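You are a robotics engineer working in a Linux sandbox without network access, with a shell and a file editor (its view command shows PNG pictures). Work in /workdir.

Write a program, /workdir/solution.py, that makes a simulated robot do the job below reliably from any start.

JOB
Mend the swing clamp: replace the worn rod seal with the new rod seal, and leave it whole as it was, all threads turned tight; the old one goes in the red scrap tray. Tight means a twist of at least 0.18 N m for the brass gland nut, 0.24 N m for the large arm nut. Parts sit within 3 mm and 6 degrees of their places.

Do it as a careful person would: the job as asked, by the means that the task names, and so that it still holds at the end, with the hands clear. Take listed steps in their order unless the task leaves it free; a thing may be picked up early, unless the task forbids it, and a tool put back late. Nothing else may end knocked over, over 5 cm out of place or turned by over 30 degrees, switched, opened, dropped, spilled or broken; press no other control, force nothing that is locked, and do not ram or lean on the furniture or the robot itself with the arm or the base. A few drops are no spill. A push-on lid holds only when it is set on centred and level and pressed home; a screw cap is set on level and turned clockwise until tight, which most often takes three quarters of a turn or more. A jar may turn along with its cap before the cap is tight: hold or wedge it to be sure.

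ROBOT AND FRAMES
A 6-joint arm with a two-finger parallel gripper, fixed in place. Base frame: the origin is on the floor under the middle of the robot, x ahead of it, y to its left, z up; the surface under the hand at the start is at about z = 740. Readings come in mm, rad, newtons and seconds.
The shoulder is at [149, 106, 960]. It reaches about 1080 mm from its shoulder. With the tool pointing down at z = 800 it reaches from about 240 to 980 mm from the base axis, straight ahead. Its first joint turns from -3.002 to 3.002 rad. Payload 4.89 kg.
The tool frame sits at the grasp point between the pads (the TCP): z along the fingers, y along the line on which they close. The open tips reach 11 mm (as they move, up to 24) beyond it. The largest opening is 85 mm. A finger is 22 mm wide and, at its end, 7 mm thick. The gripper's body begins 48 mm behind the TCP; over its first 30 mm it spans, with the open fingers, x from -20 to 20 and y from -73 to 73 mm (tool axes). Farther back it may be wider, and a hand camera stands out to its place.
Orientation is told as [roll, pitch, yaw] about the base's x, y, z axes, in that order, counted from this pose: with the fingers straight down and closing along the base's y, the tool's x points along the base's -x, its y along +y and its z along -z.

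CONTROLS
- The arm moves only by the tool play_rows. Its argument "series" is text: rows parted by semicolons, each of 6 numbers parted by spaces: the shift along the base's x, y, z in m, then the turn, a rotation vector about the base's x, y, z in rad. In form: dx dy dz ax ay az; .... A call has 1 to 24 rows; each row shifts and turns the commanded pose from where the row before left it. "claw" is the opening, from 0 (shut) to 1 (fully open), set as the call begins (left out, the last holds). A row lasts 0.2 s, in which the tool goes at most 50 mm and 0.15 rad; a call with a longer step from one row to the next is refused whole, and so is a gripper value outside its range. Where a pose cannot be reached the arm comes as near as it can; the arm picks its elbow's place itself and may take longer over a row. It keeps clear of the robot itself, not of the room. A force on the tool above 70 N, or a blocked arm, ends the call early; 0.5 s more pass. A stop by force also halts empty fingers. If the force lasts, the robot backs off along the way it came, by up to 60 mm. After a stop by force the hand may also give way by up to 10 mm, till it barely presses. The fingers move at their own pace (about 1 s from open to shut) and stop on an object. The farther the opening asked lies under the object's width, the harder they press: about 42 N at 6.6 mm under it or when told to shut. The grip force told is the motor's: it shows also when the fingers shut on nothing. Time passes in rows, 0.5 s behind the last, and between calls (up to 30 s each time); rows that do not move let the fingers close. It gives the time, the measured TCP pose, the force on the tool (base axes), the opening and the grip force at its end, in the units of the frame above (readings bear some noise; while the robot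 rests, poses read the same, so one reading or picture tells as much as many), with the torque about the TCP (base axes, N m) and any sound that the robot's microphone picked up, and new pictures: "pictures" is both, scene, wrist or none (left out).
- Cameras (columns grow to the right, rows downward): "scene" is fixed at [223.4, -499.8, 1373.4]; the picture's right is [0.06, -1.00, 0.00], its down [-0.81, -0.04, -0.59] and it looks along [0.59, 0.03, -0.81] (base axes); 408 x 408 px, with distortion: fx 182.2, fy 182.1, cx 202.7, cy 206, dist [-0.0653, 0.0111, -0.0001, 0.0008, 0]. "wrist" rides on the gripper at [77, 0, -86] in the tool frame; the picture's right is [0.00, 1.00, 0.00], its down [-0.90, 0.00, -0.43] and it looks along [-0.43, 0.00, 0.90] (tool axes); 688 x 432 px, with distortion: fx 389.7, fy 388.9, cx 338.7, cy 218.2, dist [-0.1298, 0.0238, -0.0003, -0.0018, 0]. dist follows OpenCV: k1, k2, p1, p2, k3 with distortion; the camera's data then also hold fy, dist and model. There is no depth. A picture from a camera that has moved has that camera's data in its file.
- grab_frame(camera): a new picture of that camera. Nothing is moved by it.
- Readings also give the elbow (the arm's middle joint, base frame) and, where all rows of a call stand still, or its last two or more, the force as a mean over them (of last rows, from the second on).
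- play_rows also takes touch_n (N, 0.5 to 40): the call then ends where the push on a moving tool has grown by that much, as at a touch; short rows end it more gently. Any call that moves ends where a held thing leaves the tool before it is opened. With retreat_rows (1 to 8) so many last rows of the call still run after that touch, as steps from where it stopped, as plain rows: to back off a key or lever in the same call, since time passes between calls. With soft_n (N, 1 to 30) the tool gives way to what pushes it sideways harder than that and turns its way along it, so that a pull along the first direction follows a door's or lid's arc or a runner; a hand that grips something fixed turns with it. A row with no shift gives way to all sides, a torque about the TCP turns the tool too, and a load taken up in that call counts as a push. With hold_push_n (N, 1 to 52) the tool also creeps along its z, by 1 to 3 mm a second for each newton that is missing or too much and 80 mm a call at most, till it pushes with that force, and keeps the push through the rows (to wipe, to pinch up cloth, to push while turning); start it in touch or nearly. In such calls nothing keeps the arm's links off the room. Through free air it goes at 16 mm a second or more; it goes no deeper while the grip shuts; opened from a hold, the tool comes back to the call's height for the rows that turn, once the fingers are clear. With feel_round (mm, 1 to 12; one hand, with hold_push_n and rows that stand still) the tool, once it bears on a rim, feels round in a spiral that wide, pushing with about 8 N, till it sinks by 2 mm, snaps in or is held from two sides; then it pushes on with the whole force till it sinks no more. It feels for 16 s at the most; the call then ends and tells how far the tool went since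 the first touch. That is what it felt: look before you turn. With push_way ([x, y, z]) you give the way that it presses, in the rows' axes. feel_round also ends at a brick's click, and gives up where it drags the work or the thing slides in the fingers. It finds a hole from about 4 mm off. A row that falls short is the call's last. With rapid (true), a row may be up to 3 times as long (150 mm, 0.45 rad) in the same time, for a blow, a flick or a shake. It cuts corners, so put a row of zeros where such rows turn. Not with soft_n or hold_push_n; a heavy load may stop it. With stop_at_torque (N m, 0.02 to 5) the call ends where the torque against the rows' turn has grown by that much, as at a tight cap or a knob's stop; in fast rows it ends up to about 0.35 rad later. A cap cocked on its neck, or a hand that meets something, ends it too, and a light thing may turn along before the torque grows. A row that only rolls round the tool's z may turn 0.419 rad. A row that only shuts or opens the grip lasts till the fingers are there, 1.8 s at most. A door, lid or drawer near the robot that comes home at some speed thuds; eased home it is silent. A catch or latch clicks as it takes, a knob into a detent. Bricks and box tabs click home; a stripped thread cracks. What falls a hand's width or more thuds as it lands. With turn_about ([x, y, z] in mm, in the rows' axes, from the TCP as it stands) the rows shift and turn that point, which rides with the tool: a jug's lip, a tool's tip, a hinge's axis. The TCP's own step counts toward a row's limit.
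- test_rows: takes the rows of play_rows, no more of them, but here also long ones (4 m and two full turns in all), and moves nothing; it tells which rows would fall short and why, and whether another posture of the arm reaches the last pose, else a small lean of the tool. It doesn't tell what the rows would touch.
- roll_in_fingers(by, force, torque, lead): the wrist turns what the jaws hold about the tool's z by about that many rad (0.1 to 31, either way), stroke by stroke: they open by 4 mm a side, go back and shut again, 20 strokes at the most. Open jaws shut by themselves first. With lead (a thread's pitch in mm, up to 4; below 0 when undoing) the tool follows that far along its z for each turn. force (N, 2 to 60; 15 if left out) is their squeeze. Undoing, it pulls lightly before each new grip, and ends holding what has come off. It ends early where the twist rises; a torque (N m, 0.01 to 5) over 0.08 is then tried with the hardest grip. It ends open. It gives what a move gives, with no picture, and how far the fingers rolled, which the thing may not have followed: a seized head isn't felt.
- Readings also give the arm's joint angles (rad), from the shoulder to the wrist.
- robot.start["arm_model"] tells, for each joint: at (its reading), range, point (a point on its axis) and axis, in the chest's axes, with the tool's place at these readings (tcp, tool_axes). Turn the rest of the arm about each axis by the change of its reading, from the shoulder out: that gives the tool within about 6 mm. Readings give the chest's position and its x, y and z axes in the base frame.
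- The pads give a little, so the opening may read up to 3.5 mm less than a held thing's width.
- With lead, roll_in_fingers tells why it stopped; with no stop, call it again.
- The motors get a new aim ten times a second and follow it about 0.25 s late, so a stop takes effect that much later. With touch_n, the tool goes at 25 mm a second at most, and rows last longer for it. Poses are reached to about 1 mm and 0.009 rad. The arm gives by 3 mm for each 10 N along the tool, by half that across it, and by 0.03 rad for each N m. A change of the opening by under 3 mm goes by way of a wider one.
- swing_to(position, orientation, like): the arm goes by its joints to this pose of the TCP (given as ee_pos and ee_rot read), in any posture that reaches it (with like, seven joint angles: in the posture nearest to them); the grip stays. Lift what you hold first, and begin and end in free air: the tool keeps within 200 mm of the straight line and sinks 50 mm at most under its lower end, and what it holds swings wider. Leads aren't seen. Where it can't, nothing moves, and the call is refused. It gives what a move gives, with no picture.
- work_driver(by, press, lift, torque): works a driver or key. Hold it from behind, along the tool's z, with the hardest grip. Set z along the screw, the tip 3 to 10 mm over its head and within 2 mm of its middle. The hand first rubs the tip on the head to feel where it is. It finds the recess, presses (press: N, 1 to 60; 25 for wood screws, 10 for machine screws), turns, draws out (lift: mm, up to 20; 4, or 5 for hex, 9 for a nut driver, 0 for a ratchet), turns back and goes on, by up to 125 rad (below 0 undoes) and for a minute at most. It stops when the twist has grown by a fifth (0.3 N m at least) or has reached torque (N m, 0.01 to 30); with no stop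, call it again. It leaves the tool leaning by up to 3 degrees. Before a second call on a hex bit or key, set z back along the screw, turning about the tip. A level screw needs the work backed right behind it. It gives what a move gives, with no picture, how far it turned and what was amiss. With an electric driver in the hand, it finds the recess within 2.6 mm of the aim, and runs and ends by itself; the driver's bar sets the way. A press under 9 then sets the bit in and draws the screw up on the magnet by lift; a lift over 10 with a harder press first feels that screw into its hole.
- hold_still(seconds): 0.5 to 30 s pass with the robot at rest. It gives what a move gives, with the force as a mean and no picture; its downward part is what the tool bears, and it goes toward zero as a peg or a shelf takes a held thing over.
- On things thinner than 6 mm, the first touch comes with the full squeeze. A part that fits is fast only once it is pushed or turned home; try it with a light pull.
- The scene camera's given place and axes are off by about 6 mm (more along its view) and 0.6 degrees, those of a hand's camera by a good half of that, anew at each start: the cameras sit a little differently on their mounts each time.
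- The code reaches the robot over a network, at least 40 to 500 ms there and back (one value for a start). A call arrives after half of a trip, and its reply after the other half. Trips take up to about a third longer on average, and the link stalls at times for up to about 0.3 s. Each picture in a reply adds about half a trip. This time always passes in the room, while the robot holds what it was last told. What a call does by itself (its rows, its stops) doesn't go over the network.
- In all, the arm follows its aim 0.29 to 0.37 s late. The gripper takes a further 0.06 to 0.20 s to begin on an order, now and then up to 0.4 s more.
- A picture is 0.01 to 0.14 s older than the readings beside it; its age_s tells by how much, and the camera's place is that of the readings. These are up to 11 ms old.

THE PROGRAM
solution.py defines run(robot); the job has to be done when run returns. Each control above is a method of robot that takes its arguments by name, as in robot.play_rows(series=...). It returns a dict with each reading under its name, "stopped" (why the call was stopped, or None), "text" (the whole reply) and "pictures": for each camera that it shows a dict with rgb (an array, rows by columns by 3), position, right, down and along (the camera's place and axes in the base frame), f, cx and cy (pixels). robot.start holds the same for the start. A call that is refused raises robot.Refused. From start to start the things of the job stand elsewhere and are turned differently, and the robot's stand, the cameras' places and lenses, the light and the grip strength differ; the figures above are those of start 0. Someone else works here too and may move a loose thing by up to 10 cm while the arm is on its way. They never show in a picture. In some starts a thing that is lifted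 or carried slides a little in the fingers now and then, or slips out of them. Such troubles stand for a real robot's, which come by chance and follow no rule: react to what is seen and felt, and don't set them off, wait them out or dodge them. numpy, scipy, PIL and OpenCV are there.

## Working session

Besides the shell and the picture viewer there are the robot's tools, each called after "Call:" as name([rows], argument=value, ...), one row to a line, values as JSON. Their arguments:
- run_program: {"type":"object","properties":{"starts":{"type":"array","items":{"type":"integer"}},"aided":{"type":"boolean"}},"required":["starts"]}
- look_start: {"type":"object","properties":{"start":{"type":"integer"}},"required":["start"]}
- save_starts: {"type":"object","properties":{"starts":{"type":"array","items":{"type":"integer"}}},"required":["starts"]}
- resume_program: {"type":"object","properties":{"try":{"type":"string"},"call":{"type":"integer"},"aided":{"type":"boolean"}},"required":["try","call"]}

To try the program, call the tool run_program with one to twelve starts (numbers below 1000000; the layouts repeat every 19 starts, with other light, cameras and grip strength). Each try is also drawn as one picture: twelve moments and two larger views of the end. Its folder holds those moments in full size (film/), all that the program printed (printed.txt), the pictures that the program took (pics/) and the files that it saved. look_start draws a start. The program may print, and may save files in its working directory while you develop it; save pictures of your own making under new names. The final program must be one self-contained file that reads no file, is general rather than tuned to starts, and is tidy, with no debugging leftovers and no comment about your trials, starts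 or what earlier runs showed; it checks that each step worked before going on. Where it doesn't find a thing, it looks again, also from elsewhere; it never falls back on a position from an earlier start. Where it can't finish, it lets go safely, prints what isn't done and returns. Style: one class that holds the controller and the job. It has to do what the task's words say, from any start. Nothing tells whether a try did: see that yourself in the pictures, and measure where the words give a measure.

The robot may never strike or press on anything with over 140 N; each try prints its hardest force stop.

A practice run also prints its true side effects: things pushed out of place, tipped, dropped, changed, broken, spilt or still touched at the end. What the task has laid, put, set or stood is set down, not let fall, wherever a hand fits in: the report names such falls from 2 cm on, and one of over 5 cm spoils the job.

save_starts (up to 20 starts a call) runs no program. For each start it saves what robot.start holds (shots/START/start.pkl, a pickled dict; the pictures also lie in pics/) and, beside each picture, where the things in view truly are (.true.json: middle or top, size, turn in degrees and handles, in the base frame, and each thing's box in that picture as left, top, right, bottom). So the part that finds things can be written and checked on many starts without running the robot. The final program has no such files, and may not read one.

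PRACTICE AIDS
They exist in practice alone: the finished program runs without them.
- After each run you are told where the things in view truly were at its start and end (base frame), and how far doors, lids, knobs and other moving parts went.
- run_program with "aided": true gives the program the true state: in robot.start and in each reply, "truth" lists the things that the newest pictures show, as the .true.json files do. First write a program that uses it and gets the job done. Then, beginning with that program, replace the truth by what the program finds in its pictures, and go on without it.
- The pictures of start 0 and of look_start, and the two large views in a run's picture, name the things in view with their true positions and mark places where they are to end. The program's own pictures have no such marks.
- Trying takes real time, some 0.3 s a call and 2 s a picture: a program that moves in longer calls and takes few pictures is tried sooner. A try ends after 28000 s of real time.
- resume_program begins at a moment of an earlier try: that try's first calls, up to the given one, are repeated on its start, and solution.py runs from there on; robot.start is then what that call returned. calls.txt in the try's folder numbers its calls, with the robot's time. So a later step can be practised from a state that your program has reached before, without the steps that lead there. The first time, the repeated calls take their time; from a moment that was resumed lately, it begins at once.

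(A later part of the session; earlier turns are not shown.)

Call:
run_program(starts=[104,111,106,113,114,115,116,117,118,119,120,121], aided=true)

```text
start 104: the program ran to its end; ended at 1612 s after 860 calls; force stops 0; side effects: none; picture: runs/037_start104/film.png
truly, at the start (base frame, mm): new rod seal middle [801.0, -492.0, 749.0], turned 137.0 degrees; gland plate middle [840.0, -270.0, 815.0], turned -90.0 degrees; clamp arm middle [805.0, -270.0, 871.0], turned -90.0 degrees; brass gland nut middle [840.0, -224.0, 833.0], turned -90.0 degrees; large arm nut middle [840.0, -270.0, 893.0], turned -90.0 degrees; scrap top [860.0, -30.0, 744.0], turned -90.0 degrees
truly, at the end (base frame, mm): gland plate middle [840.0, -270.0, 815.0], turned -90.0 degrees; clamp arm middle [805.0, -269.0, 871.0], turned -91.0 degrees; brass gland nut middle [840.0, -224.0, 833.0], turned 84.0 degrees; brass gland nut middle [840.0, -316.0, 833.0], turned -97.0 degrees; large arm nut middle [840.0, -270.0, 893.0], turned -109.0 degrees; worn rod seal middle [861.0, -31.0, 753.0], turned -90.0 degrees; scrap top [860.0, -30.0, 744.0], turned -90.0 degrees; red scrap tray middle [860.0, -30.0, 755.0], turned -90.0 degrees
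Setback: the brass gland nut slipped out of the fingers.
Setback: a place is out of reach.
The brass gland nut is tightened to 0.32 N m.
The brass gland nut is tightened to 0.28 N m.
Setback: the large arm nut is no longer where it was seen.
The large arm nut is tightened to 0.41 N m.
The clamp is mended.

start 111: the program ran to its end; ended at 1472 s after 691 calls; force stops 0; side effects: none; picture: runs/037_start111/film.png
truly, at the start (base frame, mm): new rod seal middle [604.0, -382.0, 749.0], turned -58.0 degrees; gland plate middle [790.0, -170.0, 815.0], turned -90.0 degrees; clamp arm middle [755.0, -170.0, 871.0], turned -90.0 degrees; brass gland nut middle [790.0, -124.0, 833.0], turned -90.0 degrees; brass gland nut middle [790.0, -216.0, 833.0], turned -90.0 degrees; large arm nut middle [790.0, -170.0, 893.0], turned -90.0 degrees; scrap top [810.0, 70.0, 744.0], turned -90.0 degrees; red scrap tray middle [810.0, 70.0, 755.0], turned -90.0 degrees
truly, at the end (base frame, mm): gland plate middle [790.0, -170.0, 815.0], turned -90.0 degrees; clamp arm middle [755.0, -169.0, 871.0], turned -92.0 degrees; brass gland nut middle [790.0, -124.0, 833.0], turned -95.0 degrees; brass gland nut middle [790.0, -216.0, 833.0], turned -51.0 degrees; large arm nut middle [790.0, -170.0, 893.0], turned -110.0 degrees; worn rod seal middle [812.0, 74.0, 753.0], turned 90.0 degrees; scrap top [810.0, 70.0, 744.0], turned -90.0 degrees; red scrap tray middle [810.0, 70.0, 755.0], turned -90.0 degrees
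The brass gland nut is tightened to 0.27 N m.
The brass gland nut is tightened to 0.26 N m.
The large arm nut is tightened to 0.45 N m.
The clamp is mended.

start 106: the program ran to its end; ended at 1348 s after 695 calls; force stops 0; side effects: none; picture: runs/037_start106/film.png
truly, at the start (base frame, mm): new rod seal middle [777.0, -310.0, 749.0], turned 63.0 degrees; gland plate middle [740.0, -170.0, 815.0], turned -90.0 degrees; clamp arm middle [705.0, -170.0, 871.0], turned -90.0 degrees; brass gland nut middle [740.0, -124.0, 833.0], turned -90.0 degrees; large arm nut middle [740.0, -170.0, 893.0], turned -90.0 degrees; scrap top [760.0, 70.0, 744.0], turned -90.0 degrees; red scrap tray middle [760.0, 70.0, 755.0], turned -90.0 degrees
truly, at the end (base frame, mm): gland plate middle [740.0, -170.0, 815.0], turned -90.0 degrees; clamp arm middle [705.0, -170.0, 871.0], turned -91.0 degrees; brass gland nut middle [740.0, -124.0, 833.0], turned -152.0 degrees; brass gland nut middle [740.0, -216.0, 833.0], turned -96.0 degrees; large arm nut middle [740.0, -170.0, 893.0], turned -106.0 degrees; worn rod seal middle [762.0, 68.0, 753.0], turned 90.0 degrees; scrap top [760.0, 70.0, 744.0], turned -90.0 degrees; red scrap tray middle [760.0, 70.0, 755.0], turned -90.0 degrees
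The brass gland nut is tightened to 0.27 N m.
The brass gland nut is tightened to 0.27 N m.
The large arm nut is tightened to 0.38 N m.
The clamp is mended.

start 113: the program ran to its end; ended at 1556 s after 723 calls; force stops 0; side effects: none; picture: runs/037_start113/film.png
truly, at the start (base frame, mm): new rod seal middle [797.0, -48.0, 749.0], turned 10.0 degrees; gland plate middle [840.0, -170.0, 815.0], turned -90.0 degrees; clamp arm middle [805.0, -170.0, 871.0], turned -90.0 degrees; brass gland nut middle [840.0, -124.0, 833.0], turned -90.0 degrees; brass gland nut middle [840.0, -216.0, 833.0], turned -90.0 degrees; large arm nut middle [840.0, -170.0, 893.0], turned -90.0 degrees; scrap top [860.0, 70.0, 744.0], turned -90.0 degrees
truly, at the end (base frame, mm): gland plate middle [840.0, -170.0, 815.0], turned -90.0 degrees; clamp arm middle [805.0, -169.0, 871.0], turned -92.0 degrees; brass gland nut middle [840.0, -124.0, 833.0], turned -141.0 degrees; brass gland nut middle [840.0, -216.0, 833.0], turned -142.0 degrees; large arm nut middle [840.0, -170.0, 893.0], turned -110.0 degrees; worn rod seal middle [861.0, 74.0, 753.0], turned 90.0 degrees; scrap top [860.0, 70.0, 744.0], turned -90.0 degrees; red scrap tray middle [860.0, 70.0, 755.0], turned -90.0 degrees
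Setback: the brass gland nut slipped out of the fingers.
Setback: the gland plate is no longer where it was seen.
The brass gland nut is tightened to 0.26 N m.
The brass gland nut is tightened to 0.29 N m.
The large arm nut is tightened to 0.42 N m.
The clamp is mended.

start 114: the program ran to its end; ended at 1380 s after 699 calls; force stops 0; side effects: none; picture: runs/037_start114/film.png
truly, at the start (base frame, mm): new rod seal middle [806.0, -372.0, 749.0], turned 136.0 degrees; gland plate middle [790.0, -220.0, 815.0], turned -90.0 degrees; clamp arm middle [755.0, -220.0, 871.0], turned -90.0 degrees; brass gland nut middle [790.0, -266.0, 833.0], turned -90.0 degrees; large arm nut middle [790.0, -220.0, 893.0], turned -90.0 degrees; scrap top [810.0, 20.0, 744.0], turned -90.0 degrees; yellow-ringed chuck middle [685.0, -605.0, 803.0], turned 0.0 degrees
truly, at the end (base frame, mm): gland plate middle [790.0, -220.0, 815.0], turned 90.0 degrees; clamp arm middle [755.0, -220.0, 871.0], turned -91.0 degrees; brass gland nut middle [790.0, -174.0, 833.0], turned -138.0 degrees; brass gland nut middle [790.0, -266.0, 833.0], turned -110.0 degrees; large arm nut middle [790.0, -220.0, 893.0], turned -108.0 degrees; worn rod seal middle [809.0, 23.0, 753.0], turned 90.0 degrees; scrap top [810.0, 20.0, 744.0], turned -90.0 degrees; red scrap tray middle [810.0, 20.0, 755.0], turned -90.0 degrees
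The brass gland nut is tightened to 0.27 N m.
The brass gland nut is tightened to 0.28 N m.
The large arm nut is tightened to 0.37 N m.
The clamp is mended.

start 115: the program ran to its end; ended at 1534 s after 734 calls; force stops 0; side effects: none; picture: runs/037_start115/film.png
truly, at the start (base frame, mm): new rod seal middle [609.0, -425.0, 749.0], turned 53.0 degrees; gland plate middle [790.0, -320.0, 815.0], turned -90.0 degrees; clamp arm middle [755.0, -320.0, 871.0], turned -90.0 degrees; brass gland nut middle [790.0, -274.0, 833.0], turned -90.0 degrees; brass gland nut middle [790.0, -366.0, 833.0], turned -90.0 degrees; large arm nut middle [790.0, -320.0, 893.0], turned -90.0 degrees; scrap top [810.0, -80.0, 744.0], turned -90.0 degrees; red scrap tray middle [810.0, -80.0, 755.0], turned -90.0 degrees
truly, at the end (base frame, mm): gland plate middle [790.0, -320.0, 815.0], turned -90.0 degrees; clamp arm middle [755.0, -319.0, 871.0], turned -91.0 degrees; brass gland nut middle [790.0, -274.0, 833.0], turned 158.0 degrees; brass gland nut middle [790.0, -366.0, 833.0], turned -112.0 degrees; large arm nut middle [790.0, -320.0, 893.0], turned -109.0 degrees; worn rod seal middle [812.0, -81.0, 753.0], turned -80.0 degrees; scrap top [810.0, -80.0, 744.0], turned -90.0 degrees; red scrap tray middle [810.0, -80.0, 755.0], turned -90.0 degrees; leaflet middle [1028.0, -238.0, 873.0], turned -99.0 degrees
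Setback: the gland plate is no longer where it was seen.
The brass gland nut is tightened to 0.32 N m.
The brass gland nut is tightened to 0.32 N m.
The large arm nut is tightened to 0.43 N m.
The clamp is mended.

start 116: the program ran to its end; ended at 1680 s after 729 calls; force stops 0; side effects: none; picture: runs/037_start116/film.png
truly, at the start (base frame, mm): new rod seal middle [716.0, -309.0, 749.0], turned 76.0 degrees; gland plate middle [890.0, -270.0, 815.0], turned -90.0 degrees; clamp arm middle [855.0, -270.0, 871.0], turned -90.0 degrees; brass gland nut middle [890.0, -224.0, 833.0], turned -90.0 degrees; brass gland nut middle [890.0, -316.0, 833.0], turned -90.0 degrees; large arm nut middle [890.0, -270.0, 893.0], turned -90.0 degrees; scrap top [910.0, -30.0, 744.0], turned -90.0 degrees
truly, at the end (base frame, mm): gland plate middle [890.0, -271.0, 815.0], turned -90.0 degrees; clamp arm middle [855.0, -270.0, 871.0], turned -91.0 degrees; brass gland nut middle [890.0, -224.0, 833.0], turned -112.0 degrees; brass gland nut middle [890.0, -316.0, 833.0], turned -49.0 degrees; large arm nut middle [890.0, -270.0, 893.0], turned -109.0 degrees; worn rod seal middle [911.0, -31.0, 753.0], turned -90.0 degrees; scrap top [910.0, -30.0, 744.0], turned -90.0 degrees; red scrap tray middle [910.0, -30.0, 755.0], turned -90.0 degrees
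The brass gland nut is tightened to 0.30 N m.
The brass gland nut is tightened to 0.27 N m.
The large arm nut is tightened to 0.43 N m.
The clamp is mended.

start 117: the program ran to its end; ended at 1648 s after 727 calls; force stops 0; side effects: none; picture: runs/037_start117/film.png
truly, at the start (base frame, mm): new rod seal middle [765.0, -367.0, 749.0], turned 164.0 degrees; gland plate middle [840.0, -170.0, 815.0], turned -90.0 degrees; clamp arm middle [805.0, -170.0, 871.0], turned -90.0 degrees; brass gland nut middle [840.0, -124.0, 833.0], turned -90.0 degrees; large arm nut middle [840.0, -170.0, 893.0], turned -90.0 degrees; scrap top [860.0, 70.0, 744.0], turned -90.0 degrees
truly, at the end (base frame, mm): gland plate middle [840.0, -170.0, 815.0], turned -90.0 degrees; clamp arm middle [805.0, -169.0, 871.0], turned -92.0 degrees; brass gland nut middle [840.0, -124.0, 833.0], turned -170.0 degrees; brass gland nut middle [840.0, -216.0, 833.0], turned -28.0 degrees; large arm nut middle [840.0, -170.0, 893.0], turned -109.0 degrees; worn rod seal middle [860.0, 70.0, 753.0], turned 91.0 degrees; scrap top [860.0, 70.0, 744.0], turned -90.0 degrees; red scrap tray middle [860.0, 70.0, 755.0], turned -90.0 degrees; leaflet middle [1068.0, -146.0, 873.0], turned -86.0 degrees
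The brass gland nut is tightened to 0.27 N m.
The brass gland nut is tightened to 0.28 N m.
The large arm nut is tightened to 0.38 N m.
The clamp is mended.

start 118: the program ran to its end; ended at 1448 s after 735 calls; force stops 0; side effects: none; picture: runs/037_start118/film.png
truly, at the start (base frame, mm): new rod seal middle [672.0, -392.0, 749.0], turned -174.0 degrees; gland plate middle [840.0, -220.0, 815.0], turned -90.0 degrees; clamp arm middle [805.0, -220.0, 871.0], turned -90.0 degrees; brass gland nut middle [840.0, -266.0, 833.0], turned -90.0 degrees; large arm nut middle [840.0, -220.0, 893.0], turned -90.0 degrees; scrap top [860.0, 20.0, 744.0], turned -90.0 degrees
truly, at the end (base frame, mm): gland plate middle [840.0, -220.0, 815.0], turned -91.0 degrees; clamp arm middle [805.0, -220.0, 871.0], turned -91.0 degrees; brass gland nut middle [840.0, -174.0, 833.0], turned -173.0 degrees; brass gland nut middle [840.0, -266.0, 833.0], turned -109.0 degrees; large arm nut middle [840.0, -220.0, 893.0], turned -108.0 degrees; worn rod seal middle [859.0, 19.0, 753.0], turned 90.0 degrees; scrap top [860.0, 20.0, 744.0], turned -90.0 degrees; red scrap tray middle [860.0, 20.0, 755.0], turned -90.0 degrees
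Setback: the new rod seal is no longer where it was seen.
The brass gland nut is tightened to 0.30 N m.
The brass gland nut is tightened to 0.30 N m.
The large arm nut is tightened to 0.41 N m.
The clamp is mended.

start 119: the program ran to its end; ended at 1762 s after 946 calls; force stops 0; side effects: none; picture: runs/037_start119/film.png
truly, at the start (base frame, mm): new rod seal middle [720.0, -409.0, 749.0], turned -91.0 degrees; gland plate middle [890.0, -320.0, 815.0], turned -90.0 degrees; clamp arm middle [855.0, -320.0, 871.0], turned -90.0 degrees; brass gland nut middle [890.0, -274.0, 833.0], turned -90.0 degrees; large arm nut middle [890.0, -320.0, 893.0], turned -90.0 degrees; scrap top [910.0, -80.0, 744.0], turned -90.0 degrees
truly, at the end (base frame, mm): gland plate middle [890.0, -320.0, 815.0], turned 89.0 degrees; clamp arm middle [855.0, -319.0, 871.0], turned -92.0 degrees; brass gland nut middle [890.0, -274.0, 833.0], turned -141.0 degrees; brass gland nut middle [890.0, -366.0, 833.0], turned -94.0 degrees; large arm nut middle [890.0, -320.0, 893.0], turned -139.0 degrees; worn rod seal middle [912.0, -76.0, 753.0], turned -90.0 degrees; scrap top [910.0, -80.0, 744.0], turned -90.0 degrees; red scrap tray middle [910.0, -80.0, 755.0], turned -90.0 degrees
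The brass gland nut is tightened to 0.27 N m.
The brass gland nut is tightened to 0.29 N m.
Setback: the large arm nut slipped out of the fingers.
Setback: there is no room to grip the large arm nut.
The large arm nut is tightened to 0.45 N m.
The clamp is mended.

start 120: the program ran to its end; ended at 1730 s after 798 calls; force stops 0; side effects: none; picture: runs/037_start120/film.png
truly, at the start (base frame, mm): new rod seal middle [652.0, -372.0, 749.0], turned -148.0 degrees; gland plate middle [690.0, -220.0, 815.0], turned -90.0 degrees; clamp arm middle [655.0, -220.0, 871.0], turned -90.0 degrees; brass gland nut middle [690.0, -174.0, 833.0], turned -90.0 degrees; brass gland nut middle [690.0, -266.0, 833.0], turned -90.0 degrees; large arm nut middle [690.0, -220.0, 893.0], turned -90.0 degrees; scrap top [710.0, 20.0, 744.0], turned -90.0 degrees
truly, at the end (base frame, mm): gland plate middle [690.0, -220.0, 815.0], turned 90.0 degrees; clamp arm middle [655.0, -219.0, 871.0], turned -92.0 degrees; brass gland nut middle [690.0, -174.0, 833.0], turned -138.0 degrees; brass gland nut middle [690.0, -266.0, 833.0], turned -96.0 degrees; large arm nut middle [690.0, -220.0, 893.0], turned -109.0 degrees; worn rod seal middle [711.0, 19.0, 753.0], turned 90.0 degrees; scrap top [710.0, 20.0, 744.0], turned -90.0 degrees; red scrap tray middle [710.0, 20.0, 755.0], turned -90.0 degrees
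Setback: the hand cannot be drawn up.
Setback: the hand cannot be drawn up.
Setback: the hand cannot be drawn up.
Setback: the hand cannot be drawn up.
Setback: the gland plate slipped out of the fingers.
The brass gland nut is tightened to 0.27 N m.
The brass gland nut is tightened to 0.26 N m.
The large arm nut is tightened to 0.40 N m.
The clamp is mended.

start 121: the program ran to its end; ended at 1568 s after 730 calls; force stops 0; side effects: none; picture: runs/037_start121/film.png
truly, at the start (base frame, mm): new rod seal middle [700.0, -295.0, 749.0], turned -24.0 degrees; gland plate middle [740.0, -170.0, 815.0], turned -90.0 degrees; clamp arm middle [705.0, -170.0, 871.0], turned -90.0 degrees; brass gland nut middle [740.0, -124.0, 833.0], turned -90.0 degrees; brass gland nut middle [740.0, -216.0, 833.0], turned -90.0 degrees; large arm nut middle [740.0, -170.0, 893.0], turned -90.0 degrees; scrap top [760.0, 70.0, 744.0], turned -90.0 degrees; red scrap tray middle [760.0, 70.0, 755.0], turned -90.0 degrees; leaflet middle [949.0, -246.0, 873.0], turned -82.0 degrees
truly, at the end (base frame, mm): gland plate middle [740.0, -170.0, 815.0], turned -90.0 degrees; clamp arm middle [705.0, -169.0, 871.0], turned -91.0 degrees; brass gland nut middle [740.0, -124.0, 833.0], turned -161.0 degrees; brass gland nut middle [740.0, -216.0, 833.0], turned -123.0 degrees; large arm nut middle [740.0, -170.0, 893.0], turned -108.0 degrees; worn rod seal middle [759.0, 70.0, 753.0], turned 90.0 degrees; scrap top [760.0, 70.0, 744.0], turned -90.0 degrees; red scrap tray middle [760.0, 70.0, 755.0], turned -90.0 degrees; leaflet middle [949.0, -246.0, 873.0], turned -82.0 degrees
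The brass gland nut is tightened to 0.31 N m.
The brass gland nut is tightened to 0.28 N m.
The large arm nut is tightened to 0.38 N m.
The clamp is mended.
```

```bash
cd /workdir; grep -v share runs/037_start120/log.txt | grep -n -E "PRINT|STEP|RECOVER|SOUND|slid|feel" | head -60
```

```text
1:     0 STEP find_clamp  calls 0
4:    47 STEP find_loose_things  calls 20
9:    73 STEP remove large arm nut calls 29
14:   172   slid large arm nut True [ 1.22  0.37 -1.14  0.   -0.26  0.  ]
15:   186 STEP remove clamp arm calls 59
20:   210   slid clamp arm True [-0.11 -0.1  -0.2   0.   -0.44  0.  ]
21:   224 STEP remove brass gland nut calls 74
26:   404   slid brass gland nut True [ 0.44  0.   -2.79 -0.   -0.68  0.  ]
27:   419 STEP remove brass gland nut calls 140
32:   592   slid brass gland nut True [ 0.17 -0.01 -1.17 -0.   -0.22  0.  ]
33:   605 STEP remove gland plate calls 205
35:   629 PRINT Setback: the hand cannot be drawn up.
36:   629 RECOVER
37:   631 PRINT Setback: the hand cannot be drawn up.
38:   631 RECOVER
39:   633 PRINT Setback: the hand cannot be drawn up.
40:   633 RECOVER
41:   634 PRINT Setback: the hand cannot be drawn up.
42:   634 RECOVER
46:   651   slid gland plate True [-1.09  0.01 -1.88 -0.    3.71 -0.  ]
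52:   697 PRINT Setback: the gland plate slipped out of the fingers.
53:   697 RECOVER
190:   776   slid gland plate True [-0.53 -0.23 -0.03 -0.    0.14 -0.  ]
191:   789 STEP scrap worn rod seal calls 270
193:   851 STEP install new rod seal calls 290
199:   890   slid new rod seal True [-0.29 -0.01  0.23 -0.    0.03  0.  ]
200:   916 feel [0.0, 0.2, -0.1] stopped in row 3: it sank and bears again, or is held from two sides; the commanded pose is now the measured one
202:   927 STEP install gland plate calls 314
211:   966   slid gland plate True [ 0.37  0.13 -0.04 -0.    0.04  0.  ]
212:   994 feel [-0.1, 0.7, -0.2] None
214:  1004 STEP install brass gland nut calls 337
221:  1038   slid brass gland nut True [-0.35  0.06 -0.4  -0.   -0.93 -0.  ]
222:  1246 PRINT The brass gland nut is tightened to 0.27 N m.
224:  1250 STEP install brass gland nut calls 440
230:  1282   slid brass gland nut True [-0.07  0.01  0.08 -0.   -0.18 -0.  ]
231:  1480 PRINT The brass gland nut is tightened to 0.26 N m.
233:  1483 STEP install clamp arm calls 535
246:  1519   slid clamp arm True [ 0.09  0.06 -1.26 -0.   -0.22 -0.  ]
247:  1542 feel [-0.3, 0.9, 1.3] None
249:  1551 STEP install large arm nut calls 558
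258:  1585   slid large arm nut True [ 0.27 -0.05  0.21  0.   -0.21  0.  ]
259:  1716 PRINT The large arm nut is tightened to 0.40 N m.
261:  1719 STEP scrap worn rod seal calls 627
262:  1725 PRINT The clamp is mended.
263:  1725 RECOVER
```

```bash
cd /workdir; for s in 104 119 113; do echo == $s; grep -v share runs/037_start$s/log.txt | grep -E "PRINT|STEP|RECOVER|SOUND|feel"; done; cat dev/mv.py
```

```text
== 104
     0 STEP find_clamp  calls 0
    38 STEP find_loose_things  calls 17
    59 STEP remove large arm nut calls 24
   161 STEP remove clamp arm calls 52
   192 STEP remove brass gland nut calls 65
   368 STEP remove brass gland nut calls 129
   539 STEP remove gland plate calls 192
   574 STEP scrap worn rod seal calls 204
   616 STEP install new rod seal calls 220
   659 feel [-0.8, 0.6, -66.5] None
   669 STEP install gland plate calls 241
   714 STEP install brass gland nut calls 260
   733 PRINT Setback: the brass gland nut slipped out of the fingers.
   733 RECOVER
   755 PRINT Setback: a place is out of reach.
   755 RECOVER
  1153 PRINT The brass gland nut is tightened to 0.32 N m.
  1156 STEP install brass gland nut calls 444
  1377 PRINT The brass gland nut is tightened to 0.28 N m.
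  1380 STEP install clamp arm calls 547
  1426 feel [0.1, -0.3, 0.0] stopped in row 3: it sank and bears again, or is held from two sides; the commanded pose is now the measured one
  1434 STEP install large arm nut calls 569
  1442 PRINT Setback: the large arm nut is no longer where it was seen.
  1442 RECOVER
  1599 PRINT The large arm nut is tightened to 0.41 N m.
  1602 STEP scrap worn rod seal calls 643
  1608 PRINT The clamp is mended.
  1608 RECOVER
== 119
     0 STEP find_clamp  calls 0
    41 STEP find_loose_things  calls 17
    62 STEP remove large arm nut calls 25
   168 STEP remove clamp arm calls 55
   200 STEP remove brass gland nut calls 70
   376 STEP remove brass gland nut calls 136
   549 STEP remove gland plate calls 202
   589 STEP scrap worn rod seal calls 219
   635 STEP install new rod seal calls 239
   678 feel [0.6, 0.1, -65.6] stopped in row 3: it sank and bears again, or is held from two sides; the commanded pose is now the measured one
   688 STEP install gland plate calls 261
   754 feel [-0.1, 4.6, -0.5] None
   763 STEP install brass gland nut calls 286
   983 PRINT The brass gland nut is tightened to 0.27 N m.
   986 STEP install brass gland nut calls 395
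  1038 feel [3.4, -0.9, -2.6] stopped in row 3: it sank and bears again, or is held from two sides; the commanded pose is now the measured one
  1223 PRINT The brass gland nut is tightened to 0.29 N m.
  1226 STEP install clamp arm calls 507
  1266 feel [-0.7, 0.1, -11.4] stopped in row 3: it sank and bears again, or is held from two sides; the commanded pose is now the measured one
  1274 STEP install large arm nut calls 532
  1291 PRINT Setback: the large arm nut slipped out of the fingers.
  1291 RECOVER
  1420 PRINT Setback: there is no room to grip the large arm nut.
  1420 RECOVER
  1750 PRINT The large arm nut is tightened to 0.45 N m.
  1753 STEP scrap worn rod seal calls 746
  1759 PRINT The clamp is mended.
  1759 RECOVER
== 113
     0 STEP find_clamp  calls 0
    42 STEP find_loose_things  calls 16
    65 STEP remove large arm nut calls 23
   174 STEP remove clamp arm calls 52
   208 STEP remove brass gland nut calls 65
   370 PRINT Setback: the brass gland nut slipped out of the fingers.
   370 RECOVER
   413 STEP remove brass gland nut calls 138
   594 STEP remove gland plate calls 201
   635 STEP scrap worn rod seal calls 214
   686 STEP install new rod seal calls 231
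   729 feel None None
   753 feel [-0.8, 0.6, -0.8] None
   764 STEP install gland plate calls 253
   779 PRINT Setback: the gland plate is no longer where it was seen.
   779 RECOVER
   830 feel [-0.3, 0.5, -47.4] stopped in row 3: it sank and bears again, or is held from two sides; the commanded pose is now the measured one
   841 STEP install brass gland nut calls 280
  1086 PRINT The brass gland nut is tightened to 0.26 N m.
  1089 STEP install brass gland nut calls 386
  1338 PRINT The brass gland nut is tightened to 0.29 N m.
  1341 STEP install clamp arm calls 492
  1383 feel [-1.0, 0.0, -10.5] stopped in row 3: it sank and bears again, or is held from two sides; the commanded pose is now the measured one
  1391 STEP install large arm nut calls 514
  1543 PRINT The large arm nut is tightened to 0.42 N m.
  1546 STEP scrap worn rod seal calls 576
  1552 PRINT The clamp is mended.
  1552 RECOVER
import sys,re
run,a,b=sys.argv[1],float(sys.argv[2]),float(sys.argv[3])
for l in open('/workdir/runs/%s/moves.txt'%run):
    if a<=float(l.split()[0])<=b:
        l=re.sub(r'\s+',' ',l.replace("'",'').replace('stop_at_torque','sat').replace('pictures','pic').replace('None','-').replace('{}','').replace('stopped in ',''))
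        print(l[:190])
```

```bash
cd /workdir; python3 dev/mv.py 037_start120 605 660; grep -v share runs/037_start120/log.txt | sed -n 33,53p; echo; python3 dev/mv.py 037_start119 735 762; python3 dev/mv.py 037_start119 1020 1045
```

```text
 605 6 - {touch_n: 15} aim [ 678.1 -100.26 797.9 ] [ 0. 0. -1.57] err [ 0.4 -1.84 -1.2 0.12 2. -0.2 ] F [-0.4, 0.8, 0.3] M [-0.01, 0.0, 0.01] w 33.7 g 0.1 
 608 4 62 aim [ 678.1 -100.26 941.56] [ 0. 0. -1.57] err [ 0.8 -3.74 -0.36 0.12 2. -0.2 ] F [-0.3, -0.3, 0.1] M [0.01, 0.0, 0.0] w 61.4 g 0.0 
 610 6 62 aim [ 690.16 -185.33 931.06] [ 0. -0. -1.57] err [ 3.54 -2.87 -0.16 5. 1.99 1.86] F [0.02, -0.74, -0.14] M [0.0, 0.02, -0.01] w 61.4 g 0.1 
 611 3 - aim [ 690.16 -185.33 931.06] [ 0. -0. -1.57] err [-0.86 -0.07 0.64 -4.01 -1.98 -6.14] F [-0.08, -0.03, 0.21] M [0.0, -0.01, -0.01] w 61.4 g 0.1 
 612 1 - {pic: wrist} aim [ 690.16 -185.33 931.06] [ 0. -0. -1.57] err [-0.86 -0.07 0.54 -4.01 -1.98 -6.14] F [0.14, -0.01, 0.07] M [-0.02, 0.03, -0.02] w 61.4 g 0.0 
 620 26 - {touch_n: 4.0} aim [ 690.16 -185.33 829.15] [ 0. 0. -1.57] err [-3.76 1.23 2.05 -4.01 -1.98 -6.14] F [-0.1, 0.1, 0.4] M [-0.01, 0.0, -0.03] w 61.4 g 0.1 
 622 1 0 aim [ 690.16 -185.33 829.15] [ 0. 0. -1.57] err [-0.86 1.23 3.05 -7.01 -7.99 0.88] F [8.95, -1.23, -0.16] M [-0.09, -0.19, 0.05] w 49.9 g 44.3 
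 625 21 - {touch_n: 15} aim [ 690.16 -185.33 862.7 ] [ 0. -0. -1.57] err [-0.76 1.13 0. -2. -2. 6.86] F [4.1, -1.4, -0.5] M [-0.04, -0.15, 0.31] w 49.9 g 44.4 row 10: the force on the tool c
 626 14 - {touch_n: 15} aim [ 689.4 -184.2 862.9] [ 0. -0. -1.57] err [ 0. 0. 0. 0.02 -5. -0.99] F [4.8, -1.7, -2.1] M [-0.08, 0.01, 0.05] w 49.9 g 44.5 row 3: the force on the tool changed 
 628 14 - {touch_n: 15} aim [ 689.4 -184.2 862.8] [ 0.01 -0. -1.57] err [ 0. 0. 0. -2.98 -5.01 0.02] F [6.5, -4.9, -3.5] M [-0.09, -0.07, 0.27] w 49.9 g 43.6 row 3: the force on the tool cha
 629 14 - {touch_n: 15} aim [ 689.4 -184.2 862.8] [ 0.01 -0. -1.57] err [-0.1 0.1 0. -2.02 3.99 0.98] F [5.9, -4.6, -3.1] M [0.01, -0.1, 0.21] w 49.9 g 44.5 row 3: the force on the tool chan
 631 16 - {touch_n: 15} aim [ 689.3 -184.1 863.7] [ 0.01 -0.01 -1.57] err [-0.1 0. 0. 1.98 3.01 3.98] F [4.9, -2.3, -1.0] M [-0.1, -0.12, 0.31] w 49.9 g 44.5 row 3: the force on the tool cha
 633 16 - {touch_n: 15} aim [ 689.2 -184.1 863.8] [ 0. -0. -1.56] err [-0.1 0. 0. 0.02 -2. 0.01] F [8.7, -1.2, -2.5] M [-0.08, -0.07, 0.22] w 49.9 g 44.5 row 3: the force on the tool changed
 634 16 - {touch_n: 15} aim [ 689.1 -184.1 864.1] [ 0.01 -0. -1.56] err [-0.1 0.1 0. 3. 0.03 2. ] F [5.9, 2.7, -1.0] M [-0.05, -0.1, 0.23] w 49.9 g 44.2 row 3: the force on the tool changed 
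 639 16 - {touch_n: 15} aim [ 689. -184. 941.56] [ 0.01 -0. -1.56] err [ -2.7 1. -0.36 -0.01 7. -19.01] F [-0.6, 0.2, -1.6] M [0.07, 0.0, 0.04] w 49.9 g 44.3 
 648 25 - aim [ 810.23 -364.2 941.56] [ 0.01 -0.01 1.57] err [ -1.63 2.1 -0.96 -2.04 -3.98 -17.82] F [-0.03, 0.02, -2.14] M [-0.05, 0.0, -0.01] w 49.9 g 44.6 
 650 3 - aim [ 810.23 -364.2 941.56] [ 0.01 -0.01 1.57] err [ 0.67 -0.3 0.14 4. -1. 0.19] F [-0.02, -0.06, -2.61] M [-0.1, 0.02, 0.01] w 49.9 g 45.0 
 651 1 - {pic: wrist} aim [ 810.23 -364.2 941.56] [ 0.01 -0.01 1.57] err [ 0.67 -0.2 0.24 4. -1. 0.19] F [-0.07, 0.09, -2.51] M [-0.08, 0.02, 0.01] w 49.9 g 44.1 
 655 1 - aim [ 810.26 -328.89 941.56] [ 0.01 -0.07 1.57] err [ 2.24 -2.01 -0.26 5.18 -1.02 -1.87] F [-0.5, 0.8, -2.6] M [-0.07, -0.01, 0.01] w 49.9 g 44.0 
 657 8 - aim [ 810.26 -328.89 800.69] [ 0.01 -0.07 1.57] err [ 0.34 0.89 0.31 5.18 0.97 -1.72] F [0.24, -0.01, -2.58] M [-0.07, 0.01, -0.01] w 49.9 g 44.2 
   605 STEP remove gland plate calls 205
   612   fit v19 height_on_seat PLATE q1.00 [ 690.27 -219.97  805.65] [ 0.   -0.   -0.23] gland pla err [ 0.27  0.03 -0.35] yaw -90.0 tilt 0
   629 PRINT Setback: the hand cannot be drawn up.
   629 RECOVER
   631 PRINT Setback: the hand cannot be drawn up.
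   631 RECOVER
   633 PRINT Setback: the hand cannot be drawn up.
   633 RECOVER
   634 PRINT Setback: the hand cannot be drawn up.
   634 RECOVER
   651   fit v20 measure_hold PLATE q0.56 [ 810.79 -328.73  913.88] [  0.81   0.07 179.85] gland pla err [-0.22  0.39  0.88] yaw 90.0 tilt 4
   651   fit v20 measure_hold PLATE q0.84 [ 810.75 -329.08  913.05] [  3.37   0.07 179.87] gland pla err [-0.26  0.45  0.03] yaw 90.0 tilt 4
   651   fit v20 measure_hold PLATE q0.91 [ 810.76 -329.6   913.36] [  3.71   0.07 179.87] gland pla err [-0.25 -0.02  0.34] yaw 90.0 tilt 4
   651   slid gland plate True [-1.09  0.01 -1.88 -0.    3.71 -0.  ]
   672   fit v21 match_lying PLATE q0.87 [ 810.47 -294.38  739.61] [ 0.   -0.    0.21] gland pla err [ 0.47 -0.38 -0.39] yaw 90.0 tilt 0
   672   fit v21 match_lying PLATE q0.35 [ 965.22 -353.49  739.56] [ 0.   -0.   91.56] gland pla err [155.22 -59.49  -0.44] yaw 90.0 tilt 0
   672   fit v21 match_lying PLATE q0.43 [ 810.38 -275.94  739.6 ] [ 0.  -0.   0.2] gland pla err [ 0.38 18.06 -0.4 ] yaw 90.0 tilt 0
   672   fit v21 match_lying PLATE q0.40 [ 951.25 -357.28  739.56] [ 0.   -0.   83.41] gland pla err [141.25 -63.28  -0.44] yaw 90.0 tilt 0
   682   fit v22 match_lying PLATE q0.90 [ 810.49 -294.39  739.74] [   0.     -0.   -179.92] gland pla err [ 0.49 -0.39 -0.26] yaw 90.0 tilt 0
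   697 PRINT Setback: the gland plate slipped out of the fingers.
   697 RECOVER

 754 3 - {hold_push_n: 5, feel_round: 3, push_way: [0, 0, -1]} aim [ 890.3 -277.9 829.3] [ 0. -0.1 -1.57] err [0. 0. 0. 0. 0. 0.] F [-0.59, 0.21, 0.64] M [-0.03, -0.11, 0.16] w 49.9 g 39.2 
 755 2 - {touch_n: 4.0} aim [ 890.3 -277.9 829.3] [ 0. -0.1 -1.57] err [-0.1 0.1 0. 0. -0. -0. ] F [-0.5, -3.1, -2.3] M [0.05, 0.0, 0.07] w 49.9 g 39.1 row 2: the force on the tool changed b
 756 3 - aim [ 890.06 -277.9 829.3 ] [ 0. -0.1 -1.57] err [ 0.14 0.1 0. 0. -0. -5.67] F [-3.65, -3.86, 0.43] M [0.01, -0.06, 0.08] w 49.9 g 38.6 
 758 1 62 aim [ 890.06 -277.9 829.3 ] [ 0. -0.1 -1.57] err [ 0.14 -0. 0. 0. -0. -5.67] F [0.03, 0.08, -0.33] M [-0.02, -0.01, -0.03] w 61.2 g 0.1 
 762 21 - {touch_n: 15} aim [ 890.06 -277.9 930.8 ] [ 0. -0.1 -1.57] err [ 0.84 2.1 -1.2 8.99 4.02 -4.04] F [0.0, 0.5, 0.3] M [0.03, -0.01, 0.0] w 61.2 g 0.0 
 1021 16 - {sat: 0.15} aim [ 890.54 -364.92 858.49] [ 0.01 0.02 -2.35] err [-3.24 0.22 2.81 -1.73 -5.31 10.73] F [-0.2, 0.7, 4.2] M [-0.03, -0.03, 0.04] w 22.2 g 40.4 
 1023 4 - aim [ 890.54 -364.92 865.49] [ 0.01 0.02 -2.35] err [-2.34 0.62 0.01 -0.35 -1.06 10.8 ] F [-0.02, -0.04, -0.42] M [0.0, 0.02, -0.01] w 22.2 g 40.1 
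 1024 1 - aim [ 890.54 -364.92 869.49] [ 0.01 0.02 -2.35] err [-3.94 -0.18 -0.19 -0.35 -1.06 8.8 ] F [-0.2, 1.2, -1.2] M [-0.01, -0.03, -0.04] w 22.2 g 39.8 
 1027 14 - aim [ 889.27 -365.26 869.48] [ 0.01 0.02 -0.78] err [-3.07 0.36 0.02 -2.47 -3.89 2.01] F [0.07, 0.0, -0.54] M [-0.01, 0.01, -0.04] w 22.2 g 38.9 
 1029 10 - {touch_n: 2.5} aim [ 889.27 -365.26 861.1 ] [ 0.01 0.02 -0.78] err [-3.37 0.66 0. -2.47 -3.89 2.01] F [0.3, -0.1, 0.5] M [0.0, -0.02, 0.01] w 22.2 g 39.7 row 9: the force on the t
 1038 3 - {hold_push_n: 4, feel_round: 3, push_way: [0, 0, -1]} aim [ 889.3 -365.7 858.5] [ 0.01 0.02 -0.77] err [0. 0. 0. 0. 0. 0.] F [0.08, 0.34, 3.51] M [-0.02, -0.01, 0.0] w 22.2 g 40.0 
 1042 16 - {sat: 0.15} aim [ 890.1 -364.95 855.69] [ 0.01 0.02 -2.34] err [ 0.4 -0.15 2.81 -0.04 2.83 -0.16] F [4.2, -2.2, 5.6] M [0.1, 0.05, 0.02] w 22.2 g 39.6 
 1043 4 - aim [ 890.1 -364.95 862.69] [ 0.01 0.02 -2.34] err [ 0.5 -0.15 -4.19 -0.06 5.66 -2.13] F [-2.92, -0.62, -4.99] M [-0.06, -0.09, -0.02] w 22.4 g 40.1 
 1044 2 - aim [ 890.1 -364.95 858.19] [ 0.01 0.02 -2.34] err [ 0.5 -0.15 0.31 -1.46 4.23 -2.17] F [-0.1, -3.6, 2.1] M [0.07, 0.04, -0.02] w 22.4 g 39.4 
```

```bash
cd /workdir; for d in runs/03[0-7]_start*; do [ -f $d/moves.txt ] && grep -H "'touch_n': 15" $d/moves.txt | grep "stopped in" | sed -e 's/  */ /g' | cut -c1-210; done; sed -n 1,3p runs/037_start120/calls.txt; grep -n -E " (6(1[0-9]|2[0-9]))\.[0-9]* s" runs/037_start120/calls.txt | cut -c1-160 | head -20
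```

```text
runs/033_start8/moves.txt: 571 21 None {'touch_n': 15} aim [ 689.73 -185.12 879.1 ] [ 0. 0. -1.57] err [ 0.17 0.22 0. -2. 2. -2.64] F [0.6, -0.2, -0.2] M [-0.01, 0.0, -0.02] w 0.1 g 31.9 stopped in row 12: the 
runs/037_start120/moves.txt: 625 21 None {'touch_n': 15} aim [ 690.16 -185.33 862.7 ] [ 0. -0. -1.57] err [-0.76 1.13 0. -2. -2. 6.86] F [4.1, -1.4, -0.5] M [-0.04, -0.15, 0.31] w 49.9 g 44.4 stopped in row 10:
runs/037_start120/moves.txt: 626 14 None {'touch_n': 15} aim [ 689.4 -184.2 862.9] [ 0. -0. -1.57] err [ 0. 0. 0. 0.02 -5. -0.99] F [4.8, -1.7, -2.1] M [-0.08, 0.01, 0.05] w 49.9 g 44.5 stopped in row 3: the fo
runs/037_start120/moves.txt: 628 14 None {'touch_n': 15} aim [ 689.4 -184.2 862.8] [ 0.01 -0. -1.57] err [ 0. 0. 0. -2.98 -5.01 0.02] F [6.5, -4.9, -3.5] M [-0.09, -0.07, 0.27] w 49.9 g 43.6 stopped in row 3: t
runs/037_start120/moves.txt: 629 14 None {'touch_n': 15} aim [ 689.4 -184.2 862.8] [ 0.01 -0. -1.57] err [-0.1 0.1 0. -2.02 3.99 0.98] F [5.9, -4.6, -3.1] M [0.01, -0.1, 0.21] w 49.9 g 44.5 stopped in row 3: th
runs/037_start120/moves.txt: 631 16 None {'touch_n': 15} aim [ 689.3 -184.1 863.7] [ 0.01 -0.01 -1.57] err [-0.1 0. 0. 1.98 3.01 3.98] F [4.9, -2.3, -1.0] M [-0.1, -0.12, 0.31] w 49.9 g 44.5 stopped in row 3: t
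runs/037_start120/moves.txt: 633 16 None {'touch_n': 15} aim [ 689.2 -184.1 863.8] [ 0. -0. -1.56] err [-0.1 0. 0. 0.02 -2. 0.01] F [8.7, -1.2, -2.5] M [-0.08, -0.07, 0.22] w 49.9 g 44.5 stopped in row 3: the f
runs/037_start120/moves.txt: 634 16 None {'touch_n': 15} aim [ 689.1 -184.1 864.1] [ 0.01 -0. -1.56] err [-0.1 0.1 0. 3. 0.03 2. ] F [5.9, 2.7, -1.0] M [-0.05, -0.1, 0.23] w 49.9 g 44.2 stopped in row 3: the fo
1 1.2 s test_rows
2 4.4 s play_rows
3 5.9 s play_rows
258:258 611.3 s play_rows
259:259 612.5 s play_rows
260:260 618.4 s play_rows
261:261 619.8 s play_rows
262:262 621.9 s play_rows
263:263 624.7 s play_rows
264:264 626.2 s play_rows
265:265 627.6 s play_rows
266:266 629.1 s play_rows
267:267 629.4 s test_rows
```

```bash
cd /workdir; cp solution.py /tmp/sol_keep.py; cat > solution.py <<'EOF'
import numpy as np
def run(robot):
    def show(t,r): print(t,np.round(r['ee_pos'],1),np.round(r['ee_rot'],3),'F',r.get('mean force',r['wrist_force']),'M',r['moment'],'w',r['grip_width'],(r['stopped'] or '')[:140])
    show('start',robot.start)
    for i in range(22):
        r=robot.play_rows(series='0 0 0.003 0 0 0; 0 0 0 0 0 0; 0 0 0 0 0 0',pictures='wrist' if i in (9,12) else 'none'); show(i,r)
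        if abs(r['wrist_force'][2])>25: break
EOF
```

```text
(no output)
```

Call:
resume_program(try="037_start120", call=262)

```text
start 120: the program ran to its end; ended at 656 s after 22 calls; force stops 0; side effects: cl gland is still touched; picture: runs/038_start120/film.png
truly, at the start (base frame, mm): new rod seal middle [652.0, -372.0, 749.0], turned -148.0 degrees; gland plate middle [690.0, -220.0, 815.0], turned -90.0 degrees; clamp arm middle [655.0, -220.0, 871.0], turned -90.0 degrees; brass gland nut middle [690.0, -174.0, 833.0], turned -90.0 degrees; brass gland nut middle [690.0, -266.0, 833.0], turned -90.0 degrees; large arm nut middle [690.0, -220.0, 893.0], turned -90.0 degrees; scrap top [710.0, 20.0, 744.0], turned -90.0 degrees
truly, at the end (base frame, mm): new rod seal middle [652.0, -372.0, 749.0], turned -148.0 degrees; gland plate middle [687.0, -219.0, 878.0], turned -90.0 degrees; clamp arm middle [569.0, -402.0, 748.0], turned 0.0 degrees; brass gland nut middle [678.0, -102.0, 749.0], turned -132.0 degrees; brass gland nut middle [594.0, 9.0, 749.0], turned -33.0 degrees; large arm nut middle [605.0, -75.0, 750.0], turned 158.0 degrees; worn rod seal middle [690.0, -220.0, 809.0], turned -90.0 degrees; scrap top [710.0, 20.0, 744.0], turned -90.0 degrees; red scrap tray middle [710.0, 20.0, 755.0], turned -90.0 degrees; leaflet middle [952.0, -152.0, 873.0], turned -74.0 degrees; red-ringed chuck middle [665.0, -605.0, 803.0], turned -90.0 degrees; yellow-ringed chuck middle [585.0, -605.0, 803.0], turned 0.0 degrees
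start [ 689.3 -184.2  832.1] [ 0.009 -0.007 -1.572] F [8.98, -1.0, 0.12] M [-0.08, -0.22, 0.03] w 49.6 
0 [ 689.3 -184.3  832.2] [ 0.009 -0.005 -1.572] F [10.85, 0.06, -3.49] M [-0.04, -0.21, 0.03] w 49.6 
1 [ 689.4 -184.   834.3] [ 0.007 -0.004 -1.574] F [10.14, -2.86, -5.75] M [0.03, -0.23, 0.01] w 49.6 
2 [ 689.5 -184.1  837.8] [ 0.007 -0.004 -1.574] F [10.12, -4.06, -4.99] M [0.01, -0.24, 0.01] w 49.6 
3 [ 689.4 -184.   839.7] [ 0.009 -0.004 -1.572] F [10.5, -3.92, -5.46] M [0.02, -0.17, 0.04] w 49.6 
4 [ 689.4 -184.   843. ] [ 0.009 -0.004 -1.572] F [10.68, -4.62, -5.81] M [-0.01, -0.16, 0.06] w 49.6 
5 [ 689.3 -184.1  845.7] [ 0.011 -0.002 -1.572] F [12.0, -1.03, -5.23] M [0.08, -0.13, 0.07] w 49.6 
6 [ 689.3 -183.9  849.1] [ 0.011 -0.002 -1.572] F [11.46, -0.76, -4.8] M [0.07, -0.17, 0.06] w 49.6 
7 [ 689.4 -184.   851.6] [ 0.012 -0.002 -1.571] F [12.76, -3.45, -6.57] M [0.1, -0.21, 0.16] w 49.6 
8 [ 689.1 -184.   855. ] [ 0.011  0.    -1.571] F [11.68, -1.45, -5.32] M [0.14, -0.18, 0.1] w 49.6 
9 [ 688.9 -184.   858.5] [ 0.007  0.002 -1.564] F [10.72, -1.28, -5.4] M [0.22, -0.08, 0.38] w 49.6 
10 [ 689.3 -184.1  861.9] [ 0.005  0.002 -1.567] F [7.09, 0.68, -3.71] M [0.2, -0.09, 0.27] w 49.6 
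11 [ 689.2 -183.9  864.7] [ 0.005  0.002 -1.566] F [8.51, -2.02, -5.29] M [0.17, -0.12, 0.32] w 49.6 
12 [ 689.2 -184.2  866.9] [ 0.005  0.002 -1.566] F [7.66, -0.13, -4.77] M [0.15, -0.03, 0.28] w 49.6 
13 [ 689.2 -183.9  870.1] [ 0.007  0.    -1.565] F [8.62, -1.8, -5.0] M [0.15, -0.11, 0.31] w 49.6 
14 [ 689.  -184.   873.5] [ 0.007  0.    -1.565] F [8.04, -1.77, -3.95] M [0.13, -0.07, 0.33] w 49.6 
15 [ 689.1 -183.8  876.1] [ 0.007  0.    -1.565] F [8.88, -1.82, -4.88] M [0.17, -0.08, 0.28] w 49.6 
16 [ 689.  -184.   879.2] [ 0.009 -0.002 -1.564] F [10.02, -4.41, -5.23] M [0.13, -0.11, 0.41] w 49.6 
17 [ 687.5 -183.8  883.7] [ 0.003 -0.003 -1.573] F [4.08, -1.4, -1.37] M [0.02, -0.06, 0.1] w 49.6 
18 [ 687.7 -183.9  886.7] [ 0.002 -0.002 -1.574] F [0.63, -0.57, -2.59] M [0.1, -0.02, 0.04] w 49.6 
19 [ 687.7 -183.7  890.2] [ 0.002 -0.002 -1.574] F [0.2, -0.3, -2.11] M [0.07, -0.02, -0.02] w 49.6 
20 [ 687.2 -184.2  893.4] [ 0.003 -0.002 -1.572] F [2.41, -0.22, -2.86] M [0.11, -0.03, 0.09] w 49.6 
21 [ 687.  -183.   896.8] [ 0.002 -0.002 -1.574] F [0.3, -0.27, -2.18] M [0.07, -0.03, 0.03] w 49.6
```

```bash
cd /workdir; cat > solution.py <<'EOF'
import numpy as np
def run(robot):
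    def show(t,r): print(t,np.round(r['ee_pos'],1),np.round(r['ee_rot'],3),'F',r.get('mean force',r['wrist_force']),'M',r['moment'],'w',r['grip_width'],(r['stopped'] or '')[:140])
    r=robot.start; show('start',r)
    for i in range(5):
        f=np.array(r['wrist_force'][:2])
        if np.hypot(*f)>3:
            r=robot.play_rows(series='%f %f 0 0 0 0; 0 0 0 0 0 0; 0 0 0 0 0 0'%tuple(f*0.00025)); show('relax',r)
        n=int((931-r['ee_pos'][2])/5)
        r=robot.play_rows(series='; '.join(['0 0 0.005 0 0 0']*n),touch_n=15); show('lift',r)
        if not r['stopped']: break
EOF
```

```text
(no output)
```

Call:
resume_program(try="037_start120", call=262)

```text
start 120: the program ran to its end; ended at 628 s after 2 calls; force stops 0; side effects: cl gland is still touched; picture: runs/039_start120/film.png
truly, at the start (base frame, mm): new rod seal middle [652.0, -372.0, 749.0], turned -148.0 degrees; gland plate middle [690.0, -220.0, 815.0], turned -90.0 degrees; clamp arm middle [655.0, -220.0, 871.0], turned -90.0 degrees; brass gland nut middle [690.0, -174.0, 833.0], turned -90.0 degrees; brass gland nut middle [690.0, -266.0, 833.0], turned -90.0 degrees; large arm nut middle [690.0, -220.0, 893.0], turned -90.0 degrees; scrap top [710.0, 20.0, 744.0], turned -90.0 degrees
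truly, at the end (base frame, mm): new rod seal middle [652.0, -372.0, 749.0], turned -148.0 degrees; gland plate middle [689.0, -220.0, 909.0], turned -90.0 degrees; clamp arm middle [569.0, -402.0, 748.0], turned 0.0 degrees; brass gland nut middle [678.0, -102.0, 749.0], turned -132.0 degrees; brass gland nut middle [594.0, 9.0, 749.0], turned -33.0 degrees; large arm nut middle [605.0, -75.0, 750.0], turned 158.0 degrees; worn rod seal middle [690.0, -220.0, 809.0], turned -90.0 degrees; scrap top [710.0, 20.0, 744.0], turned -90.0 degrees; red scrap tray middle [710.0, 20.0, 755.0], turned -90.0 degrees; leaflet middle [952.0, -152.0, 873.0], turned -74.0 degrees; red-ringed chuck middle [665.0, -605.0, 803.0], turned -90.0 degrees; yellow-ringed chuck middle [585.0, -605.0, 803.0], turned 0.0 degrees
start [ 689.3 -184.2  832.1] [ 0.009 -0.007 -1.572] F [8.98, -1.0, 0.12] M [-0.08, -0.22, 0.03] w 49.6 
relax [ 689.5 -184.2  832.2] [ 0.004 -0.007 -1.574] F [-0.27, 0.88, 4.58] M [-0.09, -0.15, 0.06] w 49.6 
lift [ 689.5 -184.4  926.3] [-0.002  0.    -1.574] F [0.6, 0.8, -2.2] M [0.1, -0.03, -0.01] w 49.6
```

Call:
resume_program(try="037_start120", call=264)

```text
start 120: the program ran to its end; ended at 638 s after 6 calls; force stops 0; side effects: cl gland is still touched; picture: runs/040_start120/film.png
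truly, at the start (base frame, mm): new rod seal middle [652.0, -372.0, 749.0], turned -148.0 degrees; gland plate middle [690.0, -220.0, 815.0], turned -90.0 degrees; clamp arm middle [655.0, -220.0, 871.0], turned -90.0 degrees; brass gland nut middle [690.0, -174.0, 833.0], turned -90.0 degrees; brass gland nut middle [690.0, -266.0, 833.0], turned -90.0 degrees; large arm nut middle [690.0, -220.0, 893.0], turned -90.0 degrees; scrap top [710.0, 20.0, 744.0], turned -90.0 degrees
truly, at the end (base frame, mm): new rod seal middle [652.0, -372.0, 749.0], turned -148.0 degrees; gland plate middle [690.0, -220.0, 910.0], turned -90.0 degrees; clamp arm middle [569.0, -402.0, 748.0], turned 0.0 degrees; brass gland nut middle [678.0, -102.0, 749.0], turned -132.0 degrees; brass gland nut middle [594.0, 9.0, 749.0], turned -33.0 degrees; large arm nut middle [605.0, -75.0, 750.0], turned 158.0 degrees; worn rod seal middle [690.0, -220.0, 809.0], turned -90.0 degrees; scrap top [710.0, 20.0, 744.0], turned -90.0 degrees; red scrap tray middle [710.0, 20.0, 755.0], turned -90.0 degrees; leaflet middle [952.0, -152.0, 873.0], turned -74.0 degrees; red-ringed chuck middle [665.0, -605.0, 803.0], turned -90.0 degrees; yellow-ringed chuck middle [585.0, -605.0, 803.0], turned 0.0 degrees
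start [ 689.3 -184.1  862.8] [ 0.007 -0.002 -1.567] F [5.8, -2.1, -0.8] M [-0.05, 0.0, 0.03] w 49.9 stopped in row 3: the force on the tool changed by as much as was asked; the commanded pose now lies on the row's line, as far along as the 
relax [ 689.3 -184.1  862.6] [ 0.01  -0.005 -1.568] F [5.16, -1.93, -3.07] M [0.01, -0.09, 0.26] w 49.9 
lift [ 689.4 -184.1  863.2] [ 0.012 -0.005 -1.569] F [4.5, -1.5, -1.7] M [-0.02, -0.09, 0.24] w 49.9 stopped in row 3: the force on the tool changed by as much as was asked; the commanded pose now lies on the row's line, as far along as the 
relax [ 689.4 -184.   863.1] [ 0.011 -0.007 -1.569] F [4.85, -1.78, -3.15] M [-0.11, -0.09, 0.2] w 49.9 
lift [ 689.5 -184.   863.8] [ 0.003  0.    -1.566] F [3.3, 0.4, -1.4] M [-0.09, -0.01, 0.0] w 49.9 stopped in row 4: the force on the tool changed by as much as was asked; the commanded pose now lies on the row's line, as far along as the 
relax [ 689.7 -183.9  863.5] [ 0.005 -0.007 -1.569] F [1.18, 0.37, -1.21] M [-0.15, -0.09, 0.16] w 49.9 
lift [ 689.4 -184.4  929.2] [ 0.003  0.    -1.574] F [0.4, -0.9, -2.3] M [0.05, -0.01, -0.04] w 49.9
```

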